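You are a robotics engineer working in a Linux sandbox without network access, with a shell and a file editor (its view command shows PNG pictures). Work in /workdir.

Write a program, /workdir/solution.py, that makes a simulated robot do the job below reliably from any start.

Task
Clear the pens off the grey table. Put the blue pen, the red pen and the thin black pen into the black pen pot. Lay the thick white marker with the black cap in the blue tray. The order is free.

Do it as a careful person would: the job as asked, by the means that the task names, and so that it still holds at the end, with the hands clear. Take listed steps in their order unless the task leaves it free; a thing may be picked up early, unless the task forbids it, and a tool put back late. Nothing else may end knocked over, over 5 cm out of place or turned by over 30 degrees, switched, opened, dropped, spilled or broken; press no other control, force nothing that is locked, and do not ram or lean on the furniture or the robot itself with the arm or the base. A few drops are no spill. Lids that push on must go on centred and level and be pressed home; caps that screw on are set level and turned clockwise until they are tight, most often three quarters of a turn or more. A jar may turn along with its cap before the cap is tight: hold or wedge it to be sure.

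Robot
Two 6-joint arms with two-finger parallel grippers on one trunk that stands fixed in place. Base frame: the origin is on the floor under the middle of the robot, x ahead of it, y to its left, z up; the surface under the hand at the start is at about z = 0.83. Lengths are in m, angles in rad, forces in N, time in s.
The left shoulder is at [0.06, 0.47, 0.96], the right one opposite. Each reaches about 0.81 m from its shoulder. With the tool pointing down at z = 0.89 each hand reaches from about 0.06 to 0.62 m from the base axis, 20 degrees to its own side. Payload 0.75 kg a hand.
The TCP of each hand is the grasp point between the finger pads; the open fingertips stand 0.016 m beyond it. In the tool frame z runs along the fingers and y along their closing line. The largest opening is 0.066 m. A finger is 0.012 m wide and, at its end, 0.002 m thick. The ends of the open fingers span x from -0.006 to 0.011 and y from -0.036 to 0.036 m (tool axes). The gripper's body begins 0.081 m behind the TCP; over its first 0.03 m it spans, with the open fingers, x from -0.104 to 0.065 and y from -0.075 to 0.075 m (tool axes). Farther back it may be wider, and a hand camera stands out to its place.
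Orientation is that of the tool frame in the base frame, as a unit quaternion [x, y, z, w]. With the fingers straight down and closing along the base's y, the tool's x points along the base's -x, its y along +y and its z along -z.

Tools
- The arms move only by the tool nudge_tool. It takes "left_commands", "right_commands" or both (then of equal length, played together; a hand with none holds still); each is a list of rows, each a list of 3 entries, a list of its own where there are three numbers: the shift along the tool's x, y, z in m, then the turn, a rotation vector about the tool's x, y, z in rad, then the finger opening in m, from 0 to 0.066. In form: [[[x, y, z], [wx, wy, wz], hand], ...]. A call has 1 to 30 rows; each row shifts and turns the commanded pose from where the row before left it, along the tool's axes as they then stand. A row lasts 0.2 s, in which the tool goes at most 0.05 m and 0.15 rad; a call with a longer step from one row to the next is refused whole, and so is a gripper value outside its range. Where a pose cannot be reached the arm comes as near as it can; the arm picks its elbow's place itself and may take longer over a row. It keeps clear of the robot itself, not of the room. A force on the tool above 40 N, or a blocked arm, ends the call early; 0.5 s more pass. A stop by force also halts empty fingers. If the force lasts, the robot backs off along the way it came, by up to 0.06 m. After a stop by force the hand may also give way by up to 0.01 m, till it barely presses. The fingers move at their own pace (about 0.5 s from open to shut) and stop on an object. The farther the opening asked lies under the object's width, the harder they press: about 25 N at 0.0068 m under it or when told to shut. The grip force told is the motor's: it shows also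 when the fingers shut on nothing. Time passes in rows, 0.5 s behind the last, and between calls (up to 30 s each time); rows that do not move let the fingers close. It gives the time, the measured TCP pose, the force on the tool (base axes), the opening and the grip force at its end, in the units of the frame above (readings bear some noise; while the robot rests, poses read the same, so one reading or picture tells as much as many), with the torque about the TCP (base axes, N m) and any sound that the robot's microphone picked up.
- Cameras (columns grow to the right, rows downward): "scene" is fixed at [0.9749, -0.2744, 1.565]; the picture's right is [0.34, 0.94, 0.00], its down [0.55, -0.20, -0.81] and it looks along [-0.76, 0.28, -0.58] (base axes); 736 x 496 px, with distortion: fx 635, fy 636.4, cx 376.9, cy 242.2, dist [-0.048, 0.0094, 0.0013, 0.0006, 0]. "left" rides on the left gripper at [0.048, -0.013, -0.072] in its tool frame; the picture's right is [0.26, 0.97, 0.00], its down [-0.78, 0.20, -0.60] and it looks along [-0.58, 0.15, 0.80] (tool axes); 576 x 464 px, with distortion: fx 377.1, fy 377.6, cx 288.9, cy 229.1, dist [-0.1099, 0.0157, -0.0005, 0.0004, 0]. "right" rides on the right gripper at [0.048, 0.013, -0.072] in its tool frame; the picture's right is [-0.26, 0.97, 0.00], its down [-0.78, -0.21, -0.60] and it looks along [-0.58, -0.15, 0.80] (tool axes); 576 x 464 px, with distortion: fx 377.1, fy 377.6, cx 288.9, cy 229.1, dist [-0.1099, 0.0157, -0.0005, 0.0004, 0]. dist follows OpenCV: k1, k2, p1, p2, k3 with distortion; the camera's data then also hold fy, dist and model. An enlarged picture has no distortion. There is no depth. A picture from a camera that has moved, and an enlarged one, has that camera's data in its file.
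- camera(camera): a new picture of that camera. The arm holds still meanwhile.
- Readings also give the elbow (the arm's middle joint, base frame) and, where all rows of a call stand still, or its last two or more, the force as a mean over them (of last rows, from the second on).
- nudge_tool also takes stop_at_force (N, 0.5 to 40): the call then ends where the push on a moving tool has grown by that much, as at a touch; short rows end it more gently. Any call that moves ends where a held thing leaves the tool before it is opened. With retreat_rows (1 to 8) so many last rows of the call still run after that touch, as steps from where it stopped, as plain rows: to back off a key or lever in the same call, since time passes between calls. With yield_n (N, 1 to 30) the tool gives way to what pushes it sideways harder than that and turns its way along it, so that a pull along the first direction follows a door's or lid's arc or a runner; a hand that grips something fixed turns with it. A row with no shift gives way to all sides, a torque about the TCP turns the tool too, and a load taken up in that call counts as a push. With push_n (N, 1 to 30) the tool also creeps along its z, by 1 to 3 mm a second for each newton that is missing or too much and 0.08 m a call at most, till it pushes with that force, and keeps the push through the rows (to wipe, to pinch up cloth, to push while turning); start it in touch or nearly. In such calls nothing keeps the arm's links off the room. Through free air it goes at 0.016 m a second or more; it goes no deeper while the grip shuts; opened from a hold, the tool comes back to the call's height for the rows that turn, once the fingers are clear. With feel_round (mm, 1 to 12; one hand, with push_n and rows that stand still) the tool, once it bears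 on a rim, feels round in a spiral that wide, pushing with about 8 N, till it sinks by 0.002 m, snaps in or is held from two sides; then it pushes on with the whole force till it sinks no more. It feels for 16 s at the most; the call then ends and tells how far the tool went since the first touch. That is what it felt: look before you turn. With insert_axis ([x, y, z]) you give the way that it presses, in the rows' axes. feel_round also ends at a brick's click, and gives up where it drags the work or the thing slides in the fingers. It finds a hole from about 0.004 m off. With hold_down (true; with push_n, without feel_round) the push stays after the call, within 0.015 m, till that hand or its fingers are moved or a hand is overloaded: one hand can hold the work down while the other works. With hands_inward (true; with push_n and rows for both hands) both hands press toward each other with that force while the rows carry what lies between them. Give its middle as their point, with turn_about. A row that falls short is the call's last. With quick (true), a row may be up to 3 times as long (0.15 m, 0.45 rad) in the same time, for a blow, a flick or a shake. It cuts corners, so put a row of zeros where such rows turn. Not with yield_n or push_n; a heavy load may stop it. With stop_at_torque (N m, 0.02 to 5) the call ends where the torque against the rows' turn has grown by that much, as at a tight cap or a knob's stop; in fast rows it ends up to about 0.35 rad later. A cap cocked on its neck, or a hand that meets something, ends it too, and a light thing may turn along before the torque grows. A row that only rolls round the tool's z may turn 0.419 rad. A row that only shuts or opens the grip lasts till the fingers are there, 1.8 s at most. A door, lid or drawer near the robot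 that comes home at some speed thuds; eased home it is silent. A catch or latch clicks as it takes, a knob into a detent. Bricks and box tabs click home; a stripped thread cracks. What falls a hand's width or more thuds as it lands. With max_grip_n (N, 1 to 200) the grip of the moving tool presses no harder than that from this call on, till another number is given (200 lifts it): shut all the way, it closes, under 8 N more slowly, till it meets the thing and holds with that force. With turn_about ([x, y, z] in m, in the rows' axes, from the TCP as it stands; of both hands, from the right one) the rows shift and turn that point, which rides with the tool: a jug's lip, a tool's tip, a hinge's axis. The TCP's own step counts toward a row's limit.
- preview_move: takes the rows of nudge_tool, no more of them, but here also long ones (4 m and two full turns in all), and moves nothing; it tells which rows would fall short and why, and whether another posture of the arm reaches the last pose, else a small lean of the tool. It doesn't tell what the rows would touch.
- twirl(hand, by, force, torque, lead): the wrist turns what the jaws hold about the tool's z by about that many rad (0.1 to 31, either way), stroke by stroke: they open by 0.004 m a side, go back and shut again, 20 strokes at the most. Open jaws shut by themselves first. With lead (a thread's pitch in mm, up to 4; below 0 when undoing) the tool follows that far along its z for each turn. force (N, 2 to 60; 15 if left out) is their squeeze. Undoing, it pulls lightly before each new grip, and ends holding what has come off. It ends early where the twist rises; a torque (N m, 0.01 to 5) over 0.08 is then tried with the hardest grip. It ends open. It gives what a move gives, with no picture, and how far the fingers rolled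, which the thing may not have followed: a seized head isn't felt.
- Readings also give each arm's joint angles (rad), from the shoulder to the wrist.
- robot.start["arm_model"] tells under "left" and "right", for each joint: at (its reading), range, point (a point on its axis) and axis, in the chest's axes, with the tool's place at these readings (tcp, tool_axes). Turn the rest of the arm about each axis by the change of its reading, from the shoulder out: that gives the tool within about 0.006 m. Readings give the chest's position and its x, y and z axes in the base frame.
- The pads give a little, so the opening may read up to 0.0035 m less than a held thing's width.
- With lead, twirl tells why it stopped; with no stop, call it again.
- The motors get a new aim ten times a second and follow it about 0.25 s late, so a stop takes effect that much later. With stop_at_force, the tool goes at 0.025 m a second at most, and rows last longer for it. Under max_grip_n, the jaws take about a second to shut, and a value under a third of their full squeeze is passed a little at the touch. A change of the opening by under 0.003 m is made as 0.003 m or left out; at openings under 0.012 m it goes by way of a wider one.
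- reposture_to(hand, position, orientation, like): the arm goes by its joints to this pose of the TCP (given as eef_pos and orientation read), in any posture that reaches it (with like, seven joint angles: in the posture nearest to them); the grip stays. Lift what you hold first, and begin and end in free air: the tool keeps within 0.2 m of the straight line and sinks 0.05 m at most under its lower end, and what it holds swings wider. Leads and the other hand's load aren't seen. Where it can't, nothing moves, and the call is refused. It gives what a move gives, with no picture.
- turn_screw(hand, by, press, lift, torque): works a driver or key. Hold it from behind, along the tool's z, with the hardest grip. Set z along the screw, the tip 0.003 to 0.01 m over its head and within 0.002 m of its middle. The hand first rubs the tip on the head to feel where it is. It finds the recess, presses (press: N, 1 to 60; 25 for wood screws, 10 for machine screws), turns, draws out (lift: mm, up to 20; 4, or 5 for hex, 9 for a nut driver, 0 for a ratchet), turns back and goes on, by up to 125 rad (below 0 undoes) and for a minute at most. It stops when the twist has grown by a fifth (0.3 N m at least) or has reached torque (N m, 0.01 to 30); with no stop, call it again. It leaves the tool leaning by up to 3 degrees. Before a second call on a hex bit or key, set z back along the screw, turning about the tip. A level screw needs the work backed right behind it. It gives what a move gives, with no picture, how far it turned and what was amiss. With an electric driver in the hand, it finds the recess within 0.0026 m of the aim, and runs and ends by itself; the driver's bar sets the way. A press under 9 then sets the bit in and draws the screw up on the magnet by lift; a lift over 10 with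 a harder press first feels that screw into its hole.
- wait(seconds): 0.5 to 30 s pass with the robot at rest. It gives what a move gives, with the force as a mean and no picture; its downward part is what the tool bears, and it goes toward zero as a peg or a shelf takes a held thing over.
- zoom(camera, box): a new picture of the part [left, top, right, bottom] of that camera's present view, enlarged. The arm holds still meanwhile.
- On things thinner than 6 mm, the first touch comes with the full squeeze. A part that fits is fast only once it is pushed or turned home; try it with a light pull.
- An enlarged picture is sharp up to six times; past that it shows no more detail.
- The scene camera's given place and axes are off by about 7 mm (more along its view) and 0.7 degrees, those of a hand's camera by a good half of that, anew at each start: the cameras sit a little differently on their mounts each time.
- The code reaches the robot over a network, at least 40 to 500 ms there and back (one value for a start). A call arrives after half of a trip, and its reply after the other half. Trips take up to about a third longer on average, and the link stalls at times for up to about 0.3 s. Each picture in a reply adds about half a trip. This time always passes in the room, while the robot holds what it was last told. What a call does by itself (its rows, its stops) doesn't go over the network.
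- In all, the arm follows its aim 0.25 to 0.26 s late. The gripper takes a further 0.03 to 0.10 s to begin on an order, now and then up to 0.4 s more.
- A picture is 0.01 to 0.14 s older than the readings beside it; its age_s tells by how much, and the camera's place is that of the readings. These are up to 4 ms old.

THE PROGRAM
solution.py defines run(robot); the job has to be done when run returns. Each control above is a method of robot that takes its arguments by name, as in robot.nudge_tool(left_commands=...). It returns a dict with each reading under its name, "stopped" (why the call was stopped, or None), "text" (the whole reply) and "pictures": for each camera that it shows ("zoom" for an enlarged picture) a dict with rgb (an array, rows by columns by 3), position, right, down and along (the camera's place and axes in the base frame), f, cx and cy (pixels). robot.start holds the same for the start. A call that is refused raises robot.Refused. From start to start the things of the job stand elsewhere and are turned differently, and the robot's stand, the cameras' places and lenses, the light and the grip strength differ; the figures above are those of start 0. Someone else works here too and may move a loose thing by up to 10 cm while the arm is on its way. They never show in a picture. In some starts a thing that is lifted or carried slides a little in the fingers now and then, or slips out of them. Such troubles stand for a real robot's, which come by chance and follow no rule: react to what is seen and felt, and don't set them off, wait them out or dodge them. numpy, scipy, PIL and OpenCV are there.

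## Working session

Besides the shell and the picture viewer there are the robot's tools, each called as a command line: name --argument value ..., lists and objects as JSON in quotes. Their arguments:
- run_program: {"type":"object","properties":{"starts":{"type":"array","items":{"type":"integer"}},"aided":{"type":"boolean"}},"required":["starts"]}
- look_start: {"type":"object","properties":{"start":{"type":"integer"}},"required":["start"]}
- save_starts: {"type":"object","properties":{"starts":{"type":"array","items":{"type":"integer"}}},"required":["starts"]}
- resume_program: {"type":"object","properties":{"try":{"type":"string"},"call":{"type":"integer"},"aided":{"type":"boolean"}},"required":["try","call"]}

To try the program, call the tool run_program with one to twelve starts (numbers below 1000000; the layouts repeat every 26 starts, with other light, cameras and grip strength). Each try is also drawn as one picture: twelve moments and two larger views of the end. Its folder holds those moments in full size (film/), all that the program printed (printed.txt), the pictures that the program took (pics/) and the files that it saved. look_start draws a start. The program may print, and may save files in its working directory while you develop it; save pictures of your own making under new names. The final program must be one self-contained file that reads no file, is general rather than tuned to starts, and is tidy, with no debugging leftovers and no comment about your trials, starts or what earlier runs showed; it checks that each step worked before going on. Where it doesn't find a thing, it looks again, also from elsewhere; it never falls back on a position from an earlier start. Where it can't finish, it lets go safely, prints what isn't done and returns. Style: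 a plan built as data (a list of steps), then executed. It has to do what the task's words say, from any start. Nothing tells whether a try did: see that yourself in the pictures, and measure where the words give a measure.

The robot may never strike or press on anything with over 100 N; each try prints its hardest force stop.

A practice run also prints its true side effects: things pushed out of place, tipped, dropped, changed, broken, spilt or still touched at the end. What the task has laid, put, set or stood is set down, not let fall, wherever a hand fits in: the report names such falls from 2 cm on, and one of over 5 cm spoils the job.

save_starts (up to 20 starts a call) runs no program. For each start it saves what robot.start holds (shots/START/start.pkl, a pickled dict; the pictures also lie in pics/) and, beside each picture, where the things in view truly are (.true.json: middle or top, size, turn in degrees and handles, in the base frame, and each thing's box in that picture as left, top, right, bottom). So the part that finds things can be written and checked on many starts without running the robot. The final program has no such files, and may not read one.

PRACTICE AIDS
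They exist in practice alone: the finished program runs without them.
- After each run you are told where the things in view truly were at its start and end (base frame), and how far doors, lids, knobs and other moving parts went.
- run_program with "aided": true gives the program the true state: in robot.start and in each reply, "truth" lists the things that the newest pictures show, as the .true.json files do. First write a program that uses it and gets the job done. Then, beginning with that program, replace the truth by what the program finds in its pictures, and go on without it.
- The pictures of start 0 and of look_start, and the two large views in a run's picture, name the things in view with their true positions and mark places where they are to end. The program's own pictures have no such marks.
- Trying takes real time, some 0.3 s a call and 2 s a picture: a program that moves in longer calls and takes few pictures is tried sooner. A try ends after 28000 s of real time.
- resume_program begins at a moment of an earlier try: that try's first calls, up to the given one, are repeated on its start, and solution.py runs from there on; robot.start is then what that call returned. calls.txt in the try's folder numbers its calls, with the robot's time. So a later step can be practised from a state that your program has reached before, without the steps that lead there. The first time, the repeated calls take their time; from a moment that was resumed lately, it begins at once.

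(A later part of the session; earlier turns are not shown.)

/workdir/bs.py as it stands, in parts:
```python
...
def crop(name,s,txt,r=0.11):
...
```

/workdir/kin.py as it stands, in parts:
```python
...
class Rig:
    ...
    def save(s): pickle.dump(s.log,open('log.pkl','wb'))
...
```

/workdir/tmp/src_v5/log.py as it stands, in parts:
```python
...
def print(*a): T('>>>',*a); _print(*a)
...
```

run_program --starts '[2000,2001,2002,2003,2004,2005,2006,2007,2008,2009,2010,2011]'

```text
start 2000: the program ran to its end; ended at 339 s after 232 calls; force stops 0; side effects: none; picture: runs/027_start2000/film.png
truly, at the start (base frame, m): pen middle [0.292, 0.333, 0.835], turned -69.0 degrees; pen pot middle [0.398, 0.029, 0.878], turned 18.0 degrees; pen middle [0.302, 0.14, 0.835], turned 156.0 degrees; pen middle [0.503, -0.145, 0.835], turned 6.0 degrees; marker pen middle [0.29, 0.013, 0.839], turned -102.0 degrees; blue tray top [0.352, -0.332, 0.832], turned -66.0 degrees; blue tray middle [0.352, -0.332, 0.841], turned -66.0 degrees
truly, at the end (base frame, m): pen middle [0.414, 0.027, 0.896], turned 175.0 degrees; pen pot middle [0.397, 0.029, 0.878], turned 18.0 degrees; pen middle [0.398, 0.016, 0.893], turned -43.0 degrees; pen middle [0.388, 0.037, 0.893], turned 14.0 degrees; marker pen middle [0.359, -0.325, 0.843], turned -150.0 degrees; blue tray top [0.352, -0.332, 0.832], turned -66.0 degrees; blue tray middle [0.352, -0.332, 0.841], turned -66.0 degrees; sponge middle [0.57, -0.49, 0.846]; belt switch middle [0.59, -0.685, 0.9], turned to 0.0 degrees (shut 0.0, open 60.0); hex key middle [0.575, -0.58, 0.832], turned -10.0 degrees
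truly, parts that move: belt switch turns from 0 (shut) to 60 (open) degrees: 0 at the start, 0 to 0 on the way, 0 at the end; belt speed dial turns from 0 (shut) to 120 (open) degrees: 0 at the start, 0 to 0 on the way, 0 at the end
Done: the three pens stand in the pot and the marker lies in the tray.

start 2001: the program ran to its end; ended at 307 s after 226 calls; force stops 0; side effects: none; picture: runs/027_start2001/film.png
truly, at the start (base frame, m): pen middle [0.297, 0.11, 0.835], turned -48.0 degrees; pen pot middle [0.292, -0.042, 0.878], turned 132.0 degrees; pen middle [0.389, 0.19, 0.835], turned 102.0 degrees; pen middle [0.436, -0.159, 0.835], turned 99.0 degrees; marker pen middle [0.293, -0.206, 0.839], turned 115.0 degrees; blue tray top [0.367, -0.429, 0.832], turned 60.0 degrees; blue tray middle [0.367, -0.429, 0.841], turned 60.0 degrees
truly, at the end (base frame, m): pen middle [0.302, -0.034, 0.893], turned 167.0 degrees; pen pot middle [0.292, -0.042, 0.878], turned 133.0 degrees; pen middle [0.307, -0.047, 0.903], turned -8.0 degrees; pen middle [0.3, -0.057, 0.895], turned -176.0 degrees; marker pen middle [0.366, -0.443, 0.843], turned -33.0 degrees; blue tray top [0.367, -0.429, 0.832], turned 60.0 degrees; blue tray middle [0.367, -0.429, 0.841], turned 60.0 degrees; sponge middle [0.57, -0.59, 0.846]
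Done: the three pens stand in the pot and the marker lies in the tray.

start 2002: the program ran to its end; ended at 300 s after 214 calls; force stops 0; side effects: none; picture: runs/027_start2002/film.png
truly, at the start (base frame, m): pen middle [0.224, 0.343, 0.835], turned -75.0 degrees; pen pot middle [0.263, 0.16, 0.878], turned 178.0 degrees; pen middle [0.42, 0.293, 0.835], turned 95.0 degrees; pen middle [0.394, -0.003, 0.835], turned 26.0 degrees; marker pen middle [0.371, -0.1, 0.839], turned 25.0 degrees; blue tray top [0.312, -0.311, 0.832], turned 163.0 degrees; blue tray middle [0.312, -0.311, 0.841], turned 163.0 degrees; blank pink-grip toothbrush middle [0.572, 0.171, 0.843], turned 0.0 degrees; blank toothbrush middle [0.572, 0.247, 0.843], turned -1.0 degrees; blank green-grip toothbrush middle [0.577, 0.209, 0.843], turned 0.0 degrees; blank orange-grip toothbrush middle [0.575, 0.133, 0.843], turned -1.0 degrees; grey tray middle [0.575, 0.19, 0.841], turned -90.0 degrees
truly, at the end (base frame, m): pen middle [0.273, 0.168, 0.893], turned -12.0 degrees; pen pot middle [0.263, 0.16, 0.878], turned 178.0 degrees; pen middle [0.27, 0.155, 0.893], turned -6.0 degrees; pen middle [0.268, 0.145, 0.894], turned 177.0 degrees; marker pen middle [0.31, -0.319, 0.843], turned 75.0 degrees; blue tray top [0.312, -0.311, 0.832], turned 163.0 degrees; blue tray middle [0.312, -0.311, 0.841], turned 163.0 degrees; belt switch middle [0.54, -0.635, 0.9], turned to 0.0 degrees (shut 0.0, open 60.0); sponge middle [0.52, -0.44, 0.846]; hex key middle [0.525, -0.53, 0.832], turned -10.0 degrees; belt speed dial middle [0.54, -0.7, 0.9], turned to 0.0 degrees (shut 0.0, open 120.0); lamp switch middle [0.54, -0.765, 0.9], turned to 60.0 degrees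 (shut 0.0, open 60.0)
truly, parts that move: belt switch turns from 0 (shut) to 60 (open) degrees: 0 at the start, 0 to 0 on the way, 0 at the end; belt speed dial turns from 0 (shut) to 120 (open) degrees: 0 at the start, 0 to 0 on the way, 0 at the end; lamp switch turns from 0 (shut) to 60 (open) degrees: 60 at the start, 60 to 60 on the way, 60 at the end
Done: the three pens stand in the pot and the marker lies in the tray.

start 2003: the program ran to its end; ended at 402 s after 257 calls; force stops 0; side effects: none; picture: runs/027_start2003/film.png
truly, at the start (base frame, m): pen middle [0.347, 0.418, 0.835], turned 75.0 degrees; pen pot middle [0.26, 0.138, 0.878], turned 3.0 degrees; pen middle [0.421, 0.293, 0.835], turned 104.0 degrees; pen middle [0.375, -0.048, 0.835], turned 131.0 degrees; marker pen middle [0.223, -0.041, 0.839], turned -94.0 degrees; blue tray top [0.306, -0.305, 0.832], turned -85.0 degrees; blue tray middle [0.306, -0.305, 0.841], turned -85.0 degrees; blank toothbrush middle [0.572, 0.247, 0.843], turned -1.0 degrees; blank pink-grip toothbrush middle [0.572, 0.171, 0.843], turned 0.0 degrees; blank green-grip toothbrush middle [0.577, 0.209, 0.843], turned 0.0 degrees; grey tray middle [0.575, 0.19, 0.841], turned -90.0 degrees; blank orange-grip toothbrush middle [0.575, 0.133, 0.843], turned -1.0 degrees
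truly, at the end (base frame, m): pen middle [0.267, 0.142, 0.893], turned 29.0 degrees; pen pot middle [0.261, 0.138, 0.878], turned 3.0 degrees; pen middle [0.275, 0.129, 0.895], turned 26.0 degrees; pen middle [0.264, 0.152, 0.893], turned 27.0 degrees; marker pen middle [0.3, -0.308, 0.843], turned -177.0 degrees; blue tray top [0.306, -0.305, 0.832], turned -85.0 degrees; blue tray middle [0.306, -0.305, 0.841], turned -85.0 degrees; sponge middle [0.52, -0.44, 0.846]; belt switch middle [0.54, -0.635, 0.9], turned to 0.0 degrees (shut 0.0, open 60.0); hex key middle [0.525, -0.53, 0.832], turned -10.0 degrees; belt speed dial middle [0.54, -0.7, 0.9], turned to 0.0 degrees (shut 0.0, open 120.0); lamp switch middle [0.54, -0.765, 0.9], turned to 60.0 degrees (shut 0.0, open 60.0)
truly, parts that move: belt switch turns from 0 (shut) to 60 (open) degrees: 0 at the start, 0 to 0 on the way, 0 at the end; belt speed dial turns from 0 (shut) to 120 (open) degrees: 0 at the start, 0 to 0 on the way, 0 at the end; lamp switch turns from 0 (shut) to 60 (open) degrees: 60 at the start, 60 to 60 on the way, 60 at the end
Could not put the red pen into the pen pot this time: the red pen is no longer in front of the fingers.
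Could not put the blue pen into the pen pot this time: the left arm was halted: stopped in row 4 (left hand): the held thing left the tool; the commanded pose is now the measured one.
Done: the three pens stand in the pot and the marker lies in the tray.

start 2004: the program ran to its end; ended at 353 s after 222 calls; force stops 0; side effects: none; picture: runs/027_start2004/film.png
truly, at the start (base frame, m): pen middle [0.323, 0.388, 0.835], turned 33.0 degrees; pen pot middle [0.285, 0.143, 0.878], turned -150.0 degrees; pen middle [0.342, 0.243, 0.835], turned 3.0 degrees; pen middle [0.496, -0.029, 0.835], turned -23.0 degrees; marker pen middle [0.269, -0.004, 0.839], turned 1.0 degrees; blue tray top [0.309, -0.363, 0.832], turned -73.0 degrees; sponge middle [0.52, -0.44, 0.846]; belt switch middle [0.54, -0.635, 0.9], turned to 0.0 degrees (shut 0.0, open 60.0); blue tray middle [0.309, -0.363, 0.841], turned -73.0 degrees; hex key middle [0.525, -0.53, 0.832], turned -10.0 degrees; belt speed dial middle [0.54, -0.7, 0.9], turned to 0.0 degrees (shut 0.0, open 120.0); lamp switch middle [0.54, -0.765, 0.9], turned to 60.0 degrees (shut 0.0, open 60.0); blank pink-grip toothbrush middle [0.572, 0.171, 0.843], turned 0.0 degrees; blank toothbrush middle [0.572, 0.247, 0.843], turned -1.0 degrees; blank green-grip toothbrush middle [0.577, 0.209, 0.843], turned 0.0 degrees; grey tray middle [0.575, 0.19, 0.841], turned -90.0 degrees
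truly, at the end (base frame, m): pen middle [0.288, 0.144, 0.895], turned -165.0 degrees; pen pot middle [0.285, 0.143, 0.878], turned -150.0 degrees; pen middle [0.29, 0.152, 0.894], turned 14.0 degrees; pen middle [0.296, 0.137, 0.893], turned -157.0 degrees; marker pen middle [0.311, -0.36, 0.843], turned 18.0 degrees; blue tray top [0.309, -0.363, 0.832], turned -73.0 degrees; blue tray middle [0.309, -0.363, 0.841], turned -73.0 degrees; sponge middle [0.52, -0.44, 0.846]; belt switch middle [0.54, -0.635, 0.9], turned to 0.0 degrees (shut 0.0, open 60.0); hex key middle [0.525, -0.53, 0.832], turned -10.0 degrees; belt speed dial middle [0.54, -0.7, 0.9], turned to 0.0 degrees (shut 0.0, open 120.0); lamp switch middle [0.54, -0.765, 0.9], turned to 60.0 degrees (shut 0.0, open 60.0)
truly, parts that move: belt switch turns from 0 (shut) to 60 (open) degrees: 0 at the start, 0 to 0 on the way, 0 at the end; belt speed dial turns from 0 (shut) to 120 (open) degrees: 0 at the start, 0 to 0 on the way, 0 at the end; lamp switch turns from 0 (shut) to 60 (open) degrees: 60 at the start, 60 to 60 on the way, 60 at the end
Done: the three pens stand in the pot and the marker lies in the tray.

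start 2005: the program ran to its end; ended at 330 s after 234 calls; force stops 0; side effects: none; picture: runs/027_start2005/film.png
truly, at the start (base frame, m): pen middle [0.295, 0.29, 0.835], turned -88.0 degrees; pen pot middle [0.437, -0.05, 0.878], turned -1.0 degrees; pen middle [0.311, 0.095, 0.835], turned -127.0 degrees; pen middle [0.454, -0.138, 0.835], turned -21.0 degrees; marker pen middle [0.293, -0.042, 0.839], turned 137.0 degrees; blue tray top [0.48, -0.331, 0.832], turned -79.0 degrees; blue tray middle [0.48, -0.331, 0.841], turned -79.0 degrees; blank pink-grip toothbrush middle [0.572, 0.071, 0.843], turned 0.0 degrees; blank toothbrush middle [0.572, 0.147, 0.843], turned -1.0 degrees; blank orange-grip toothbrush middle [0.575, 0.033, 0.843], turned -1.0 degrees; blank green-grip toothbrush middle [0.577, 0.109, 0.843], turned 0.0 degrees; grey tray middle [0.575, 0.09, 0.841], turned -90.0 degrees
truly, at the end (base frame, m): pen middle [0.43, -0.05, 0.892], turned -17.0 degrees; pen pot middle [0.437, -0.05, 0.878], turned -1.0 degrees; pen middle [0.447, -0.045, 0.894], turned -17.0 degrees; pen middle [0.441, -0.066, 0.894], turned -20.0 degrees; marker pen middle [0.488, -0.337, 0.843], turned 14.0 degrees; blue tray top [0.48, -0.331, 0.832], turned -79.0 degrees; sponge middle [0.52, -0.54, 0.846]; blue tray middle [0.48, -0.331, 0.841], turned -79.0 degrees; hex key middle [0.525, -0.63, 0.832], turned -10.0 degrees; belt switch middle [0.54, -0.735, 0.9], turned to 0.0 degrees (shut 0.0, open 60.0)
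truly, parts that move: belt switch turns from 0 (shut) to 60 (open) degrees: 0 at the start, 0 to 0 on the way, 0 at the end
Done: the three pens stand in the pot and the marker lies in the tray.

start 2006: the program ran to its end; ended at 391 s after 275 calls; force stops 0; side effects: none; picture: runs/027_start2006/film.png
truly, at the start (base frame, m): pen middle [0.381, 0.214, 0.835], turned 88.0 degrees; pen pot middle [0.331, -0.09, 0.878], turned 170.0 degrees; pen middle [0.377, 0.042, 0.835], turned -5.0 degrees; pen middle [0.424, -0.134, 0.835], turned 93.0 degrees; marker pen middle [0.223, -0.243, 0.839], turned 86.0 degrees; blue tray top [0.353, -0.415, 0.832], turned 91.0 degrees; blue tray middle [0.353, -0.415, 0.841], turned 91.0 degrees; blank toothbrush middle [0.572, 0.097, 0.843], turned -1.0 degrees; blank pink-grip toothbrush middle [0.572, 0.021, 0.843], turned 0.0 degrees; blank green-grip toothbrush middle [0.577, 0.059, 0.843], turned 0.0 degrees; grey tray middle [0.575, 0.04, 0.841], turned -90.0 degrees; blank orange-grip toothbrush middle [0.575, -0.017, 0.843], turned -1.0 degrees
truly, at the end (base frame, m): pen middle [0.321, -0.092, 0.893], turned 163.0 degrees; pen pot middle [0.331, -0.09, 0.878], turned 170.0 degrees; pen middle [0.332, -0.082, 0.896], turned -177.0 degrees; pen middle [0.344, -0.079, 0.894], turned 158.0 degrees; marker pen middle [0.352, -0.405, 0.843], turned 0.0 degrees; blue tray top [0.353, -0.415, 0.832], turned 91.0 degrees; blue tray middle [0.353, -0.415, 0.841], turned 91.0 degrees; sponge middle [0.52, -0.59, 0.846]; hex key middle [0.525, -0.68, 0.832], turned -10.0 degrees; belt switch middle [0.54, -0.785, 0.9], turned to 0.0 degrees (shut 0.0, open 60.0)
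truly, parts that move: belt switch turns from 0 (shut) to 60 (open) degrees: 0 at the start, 0 to 0 on the way, 0 at the end
Could not put the red pen into the pen pot this time: the right arm was halted: stopped in row 4 (right hand): the held thing left the tool; the commanded pose is now the measured one.
Could not put the black pen into the pen pot this time: the right arm was halted: stopped in row 4 (right hand): the held thing left the tool; the commanded pose is now the measured one.
Done: the three pens stand in the pot and the marker lies in the tray.

start 2007: the program ran to its end; ended at 341 s after 245 calls; force stops 0; side effects: none; picture: runs/027_start2007/film.png
truly, at the start (base frame, m): pen middle [0.321, 0.26, 0.835], turned -73.0 degrees; pen pot middle [0.436, 0.109, 0.878], turned 176.0 degrees; pen middle [0.303, 0.144, 0.835], turned -4.0 degrees; pen middle [0.38, -0.055, 0.835], turned -116.0 degrees; marker pen middle [0.459, -0.102, 0.839], turned 96.0 degrees; blue tray top [0.357, -0.375, 0.832], turned -63.0 degrees; blue tray middle [0.357, -0.375, 0.841], turned -63.0 degrees
truly, at the end (base frame, m): pen middle [0.44, 0.109, 0.892], turned -166.0 degrees; pen pot middle [0.433, 0.106, 0.878], turned 173.0 degrees; pen middle [0.436, 0.124, 0.894], turned -164.0 degrees; pen middle [0.418, 0.105, 0.894], turned 126.0 degrees; marker pen middle [0.353, -0.369, 0.843], turned 28.0 degrees; blue tray top [0.357, -0.375, 0.832], turned -64.0 degrees; blue tray middle [0.357, -0.375, 0.841], turned -64.0 degrees; sponge middle [0.57, -0.49, 0.846]; belt switch middle [0.59, -0.685, 0.9], turned to 0.0 degrees (shut 0.0, open 60.0); hex key middle [0.575, -0.58, 0.832], turned -10.0 degrees
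truly, parts that move: belt switch turns from 0 (shut) to 60 (open) degrees: 0 at the start, 0 to 0 on the way, 0 at the end; belt speed dial turns from 0 (shut) to 120 (open) degrees: 0 at the start, 0 to 0 on the way, 0 at the end
Could not put the blue pen into the pen pot this time: the blue pen is no longer in front of the fingers.
Done: the three pens stand in the pot and the marker lies in the tray.

start 2008: the program ran to its end; ended at 338 s after 259 calls; force stops 0; side effects: none; picture: runs/027_start2008/film.png
truly, at the start (base frame, m): pen middle [0.448, 0.328, 0.835], turned -24.0 degrees; pen pot middle [0.385, -0.007, 0.878], turned -72.0 degrees; pen middle [0.335, 0.172, 0.835], turned -84.0 degrees; pen middle [0.562, -0.235, 0.835], turned -25.0 degrees; marker pen middle [0.368, -0.214, 0.839], turned 19.0 degrees; blue tray top [0.419, -0.434, 0.832], turned 22.0 degrees; blue tray middle [0.419, -0.434, 0.841], turned 22.0 degrees
truly, at the end (base frame, m): pen middle [0.383, -0.005, 0.896], turned 161.0 degrees; pen pot middle [0.383, -0.006, 0.878], turned -71.0 degrees; pen middle [0.4, -0.024, 0.903], turned 148.0 degrees; pen middle [0.392, -0.014, 0.893], turned -168.0 degrees; marker pen middle [0.423, -0.443, 0.844], turned 110.0 degrees; blue tray top [0.419, -0.434, 0.832], turned 22.0 degrees; blue tray middle [0.419, -0.434, 0.841], turned 22.0 degrees; sponge middle [0.62, -0.54, 0.846]
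Could not lay the marker in the blue tray this time: the marker is no longer in front of the fingers.
Done: the three pens stand in the pot and the marker lies in the tray.

start 2009: the program ran to its end; ended at 385 s after 223 calls; force stops 0; side effects: none; picture: runs/027_start2009/film.png
truly, at the start (base frame, m): pen middle [0.47, 0.277, 0.835], turned -79.0 degrees; pen pot middle [0.344, 0.158, 0.878], turned 72.0 degrees; pen middle [0.37, 0.401, 0.835], turned 44.0 degrees; pen middle [0.536, 0.012, 0.835], turned -40.0 degrees; marker pen middle [0.296, -0.048, 0.839], turned 32.0 degrees; blue tray top [0.499, -0.195, 0.832], turned 97.0 degrees; blue tray middle [0.499, -0.195, 0.841], turned 97.0 degrees; blank toothbrush middle [0.622, 0.297, 0.843], turned -1.0 degrees; blank pink-grip toothbrush middle [0.622, 0.221, 0.843], turned 0.0 degrees; blank green-grip toothbrush middle [0.627, 0.259, 0.843], turned 0.0 degrees; grey tray middle [0.625, 0.24, 0.841], turned -90.0 degrees; blank orange-grip toothbrush middle [0.625, 0.183, 0.843], turned -1.0 degrees
truly, at the end (base frame, m): pen middle [0.353, 0.16, 0.893], turned 145.0 degrees; pen pot middle [0.344, 0.158, 0.878], turned 72.0 degrees; pen middle [0.345, 0.155, 0.895], turned 151.0 degrees; pen middle [0.344, 0.145, 0.894], turned 153.0 degrees; marker pen middle [0.503, -0.2, 0.843], turned 13.0 degrees; blue tray top [0.499, -0.195, 0.832], turned 96.0 degrees; belt switch middle [0.59, -0.585, 0.9], turned to 0.0 degrees (shut 0.0, open 60.0); belt speed dial middle [0.59, -0.65, 0.9], turned to 0.0 degrees (shut 0.0, open 120.0); sponge middle [0.57, -0.39, 0.846]; hex key middle [0.575, -0.48, 0.832], turned -10.0 degrees; lamp switch middle [0.59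, -0.715, 0.9], turned to 60.0 degrees (shut 0.0, open 60.0)
truly, parts that move: belt switch turns from 0 (shut) to 60 (open) degrees: 0 at the start, 0 to 0 on the way, 0 at the end; belt speed dial turns from 0 (shut) to 120 (open) degrees: 0 at the start, 0 to 0 on the way, 0 at the end; lamp switch turns from 0 (shut) to 60 (open) degrees: 60 at the start, 60 to 60 on the way, 60 at the end
Done: the three pens stand in the pot and the marker lies in the tray.

start 2010: the program ran to its end; ended at 489 s after 307 calls; force stops 0; side effects: none; picture: runs/027_start2010/film.png
truly, at the start (base frame, m): pen middle [0.427, 0.177, 0.835], turned 176.0 degrees; pen pot middle [0.327, 0.083, 0.878], turned -108.0 degrees; pen middle [0.44, 0.33, 0.835], turned 165.0 degrees; pen middle [0.509, -0.046, 0.835], turned 161.0 degrees; marker pen middle [0.303, -0.041, 0.839], turned 14.0 degrees; blue tray top [0.383, -0.35, 0.832], turned -92.0 degrees; blue tray middle [0.383, -0.35, 0.841], turned -92.0 degrees; blank toothbrush middle [0.622, 0.197, 0.843], turned -1.0 degrees; blank pink-grip toothbrush middle [0.622, 0.121, 0.843], turned 0.0 degrees; blank green-grip toothbrush middle [0.627, 0.159, 0.843], turned 0.0 degrees; grey tray middle [0.625, 0.14, 0.841], turned -90.0 degrees; blank orange-grip toothbrush middle [0.625, 0.083, 0.843], turned -1.0 degrees
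truly, at the end (base frame, m): pen middle [0.333, 0.075, 0.893], turned 149.0 degrees; pen pot middle [0.328, 0.079, 0.878], turned -112.0 degrees; pen middle [0.351, 0.087, 0.902], turned 3.0 degrees; pen middle [0.313, 0.061, 0.901], turned -130.0 degrees; marker pen middle [0.381, -0.358, 0.843], turned 1.0 degrees; blue tray top [0.383, -0.35, 0.832], turned -92.0 degrees; blue tray middle [0.383, -0.35, 0.841], turned -92.0 degrees; sponge middle [0.57, -0.49, 0.846]; belt switch middle [0.59, -0.685, 0.9], turned to 0.0 degrees (shut 0.0, open 60.0); hex key middle [0.575, -0.58, 0.832], turned -10.0 degrees
truly, parts that move: belt switch turns from 0 (shut) to 60 (open) degrees: 0 at the start, 0 to 0 on the way, 0 at the end; belt speed dial turns from 0 (shut) to 120 (open) degrees: 0 at the start, 0 to 0 on the way, 0 at the end
Could not put the red pen into the pen pot this time: the red pen is no longer in front of the fingers.
Could not put the black pen into the pen pot this time: the left arm was halted: stopped in row 4 (left hand): the held thing left the tool; the commanded pose is now the measured one.
Beginning again with the black pen: the pen doesn't go into the pot.
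Beginning again with the black pen: the pen doesn't go into the pot.
Beginning again with the black pen: the pen doesn't go into the pot.
Done: the three pens stand in the pot and the marker lies in the tray.

start 2011: the program ran to its end; ended at 387 s after 273 calls; force stops 0; side effects: none; picture: runs/027_start2011/film.png
truly, at the start (base frame, m): pen middle [0.269, 0.102, 0.835], turned 157.0 degrees; pen pot middle [0.397, 0.113, 0.878], turned 94.0 degrees; pen middle [0.383, 0.275, 0.835], turned -85.0 degrees; pen middle [0.395, -0.163, 0.835], turned -67.0 degrees; marker pen middle [0.287, -0.188, 0.839], turned -113.0 degrees; blue tray top [0.302, -0.407, 0.832], turned -8.0 degrees; blue tray middle [0.302, -0.407, 0.841], turned -8.0 degrees; blank pink-grip toothbrush middle [0.572, 0.071, 0.843], turned 0.0 degrees; blank toothbrush middle [0.572, 0.147, 0.843], turned -1.0 degrees; blank green-grip toothbrush middle [0.577, 0.109, 0.843], turned 0.0 degrees; grey tray middle [0.575, 0.09, 0.841], turned -90.0 degrees; blank orange-grip toothbrush middle [0.575, 0.033, 0.843], turned -1.0 degrees
truly, at the end (base frame, m): pen middle [0.401, 0.119, 0.896], turned 5.0 degrees; pen pot middle [0.398, 0.113, 0.878], turned 94.0 degrees; pen middle [0.405, 0.111, 0.893], turned -167.0 degrees; pen middle [0.406, 0.13, 0.895], turned 179.0 degrees; marker pen middle [0.299, -0.393, 0.843], turned -97.0 degrees; blue tray top [0.301, -0.407, 0.832], turned -8.0 degrees; blue tray middle [0.301, -0.407, 0.841], turned -8.0 degrees; sponge middle [0.52, -0.54, 0.846]; hex key middle [0.525, -0.63, 0.832], turned -10.0 degrees; belt switch middle [0.54, -0.735, 0.9], turned to 0.0 degrees (shut 0.0, open 60.0)
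truly, parts that move: belt switch turns from 0 (shut) to 60 (open) degrees: 0 at the start, 0 to 0 on the way, 0 at the end
Could not put the blue pen into the pen pot this time: the blue pen is no longer in front of the fingers.
Could not put the black pen into the pen pot this time: the left arm was halted: stopped in row 4 (left hand): the held thing left the tool; the commanded pose is now the measured one.
Could not put the blue pen into the pen pot this time: the left arm was halted: stopped in row 4 (left hand): the held thing left the tool; the commanded pose is now the measured one.
Done: the three pens stand in the pot and the marker lies in the tray.
```

```bash
cd /workdir && ls runs/027_start2010 runs/027_start2010/film && python3 -c "
from PIL import Image
print(Image.open('runs/027_start2010/film.png').size)" && cat runs/027_start2010/calls.txt | sed -n '215,307p' | cut -c1-110 | awk 'NR%1==0' | head -0; ls runs/027_start2010/pics | tail -40 | tr '\n' ' '
```

```text
runs/027_start2010:
calls.txt
film
film.png
pics
printed.txt
solution.py

runs/027_start2010/film:
00_0s.png
01_35s.png
02_63s.png
03_77s.png
04_120s.png
05_173s.png
06_209s.png
07_266s.png
08_333s.png
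09_391s.png
10_460s.png
11_489s.png
(1280, 1000)
260_right.json 260_right.png 261_zoom.json 261_zoom.png 276_right.json 276_right.png 277_zoom.json 277_zoom.png 279_right.json 279_right.png 280_zoom.json 280_zoom.png 295_right.json 295_right.png 296_zoom.json 296_zoom.png 298_right.json 298_right.png 299_zoom.json 299_zoom.png 314_right.json 314_right.png 315_zoom.json 315_zoom.png 317_right.json 317_right.png 318_zoom.json 318_zoom.png 333_right.json 333_right.png 334_zoom.json 334_zoom.png 339_right.json 339_right.png 340_zoom.json 340_zoom.png 341_right.json 341_right.png 344_scene.json 344_scene.png 
```

View /workdir/runs/027_start2010/film.png

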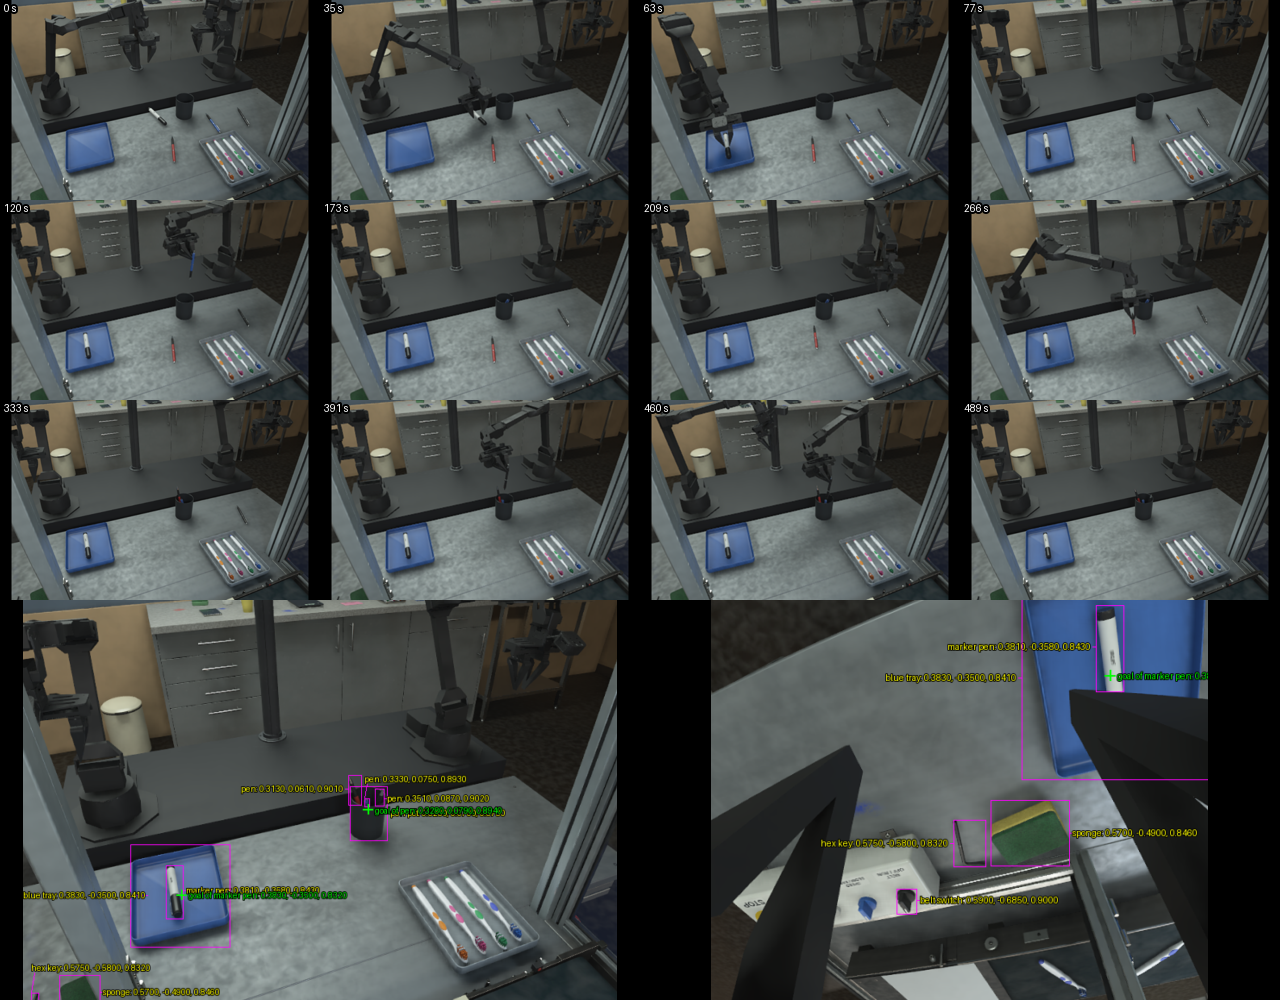

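```bash
cd /workdir && python3 - <<'EOF'
from PIL import Image
d='runs/027_start2010/pics/'
n=[('260_right','261_zoom'),('279_right','280_zoom'),('298_right','299_zoom'),('317_right','318_zoom'),('339_right','340_zoom')]
W=Image.new('RGB',(5*330,700))
for i,(a,b) in enumerate(n):
    A=Image.open(d+a+'.png').crop((150,50,450,400)); A=A.point(lambda v:min(255,int(255*(v/255)**.6))); W.paste(A.resize((330,385)),(i*330,0))
    B=Image.open(d+b+'.png').point(lambda v:min(255,int(255*(v/255)**.6))); B.thumbnail((330,315)); W.paste(B,(i*330,385))
W.save('tmp/s.png')
EOF
sed -n '228,300p' runs/027_start2010/calls.txt | cut -c1-150 | head -24
```

```text
228 374.7 s camera
229 375.2 s zoom
230 377.0 s nudge_tool
231 378.1 s nudge_tool
232 379.5 s nudge_tool
233 380.7 s nudge_tool
234 381.9 s nudge_tool
235 383.1 s nudge_tool
236 384.2 s nudge_tool
237 385.4 s nudge_tool
238 387.1 s nudge_tool
239 391.4 s nudge_tool
240 392.9 s nudge_tool
241 397.2 s nudge_tool
242 398.4 s wait
243 398.6 s camera
244 399.1 s zoom
245 400.9 s nudge_tool
246 401.1 s camera
247 401.6 s zoom
248 403.4 s nudge_tool
249 404.8 s nudge_tool
250 406.1 s nudge_tool
251 407.3 s nudge_tool
```

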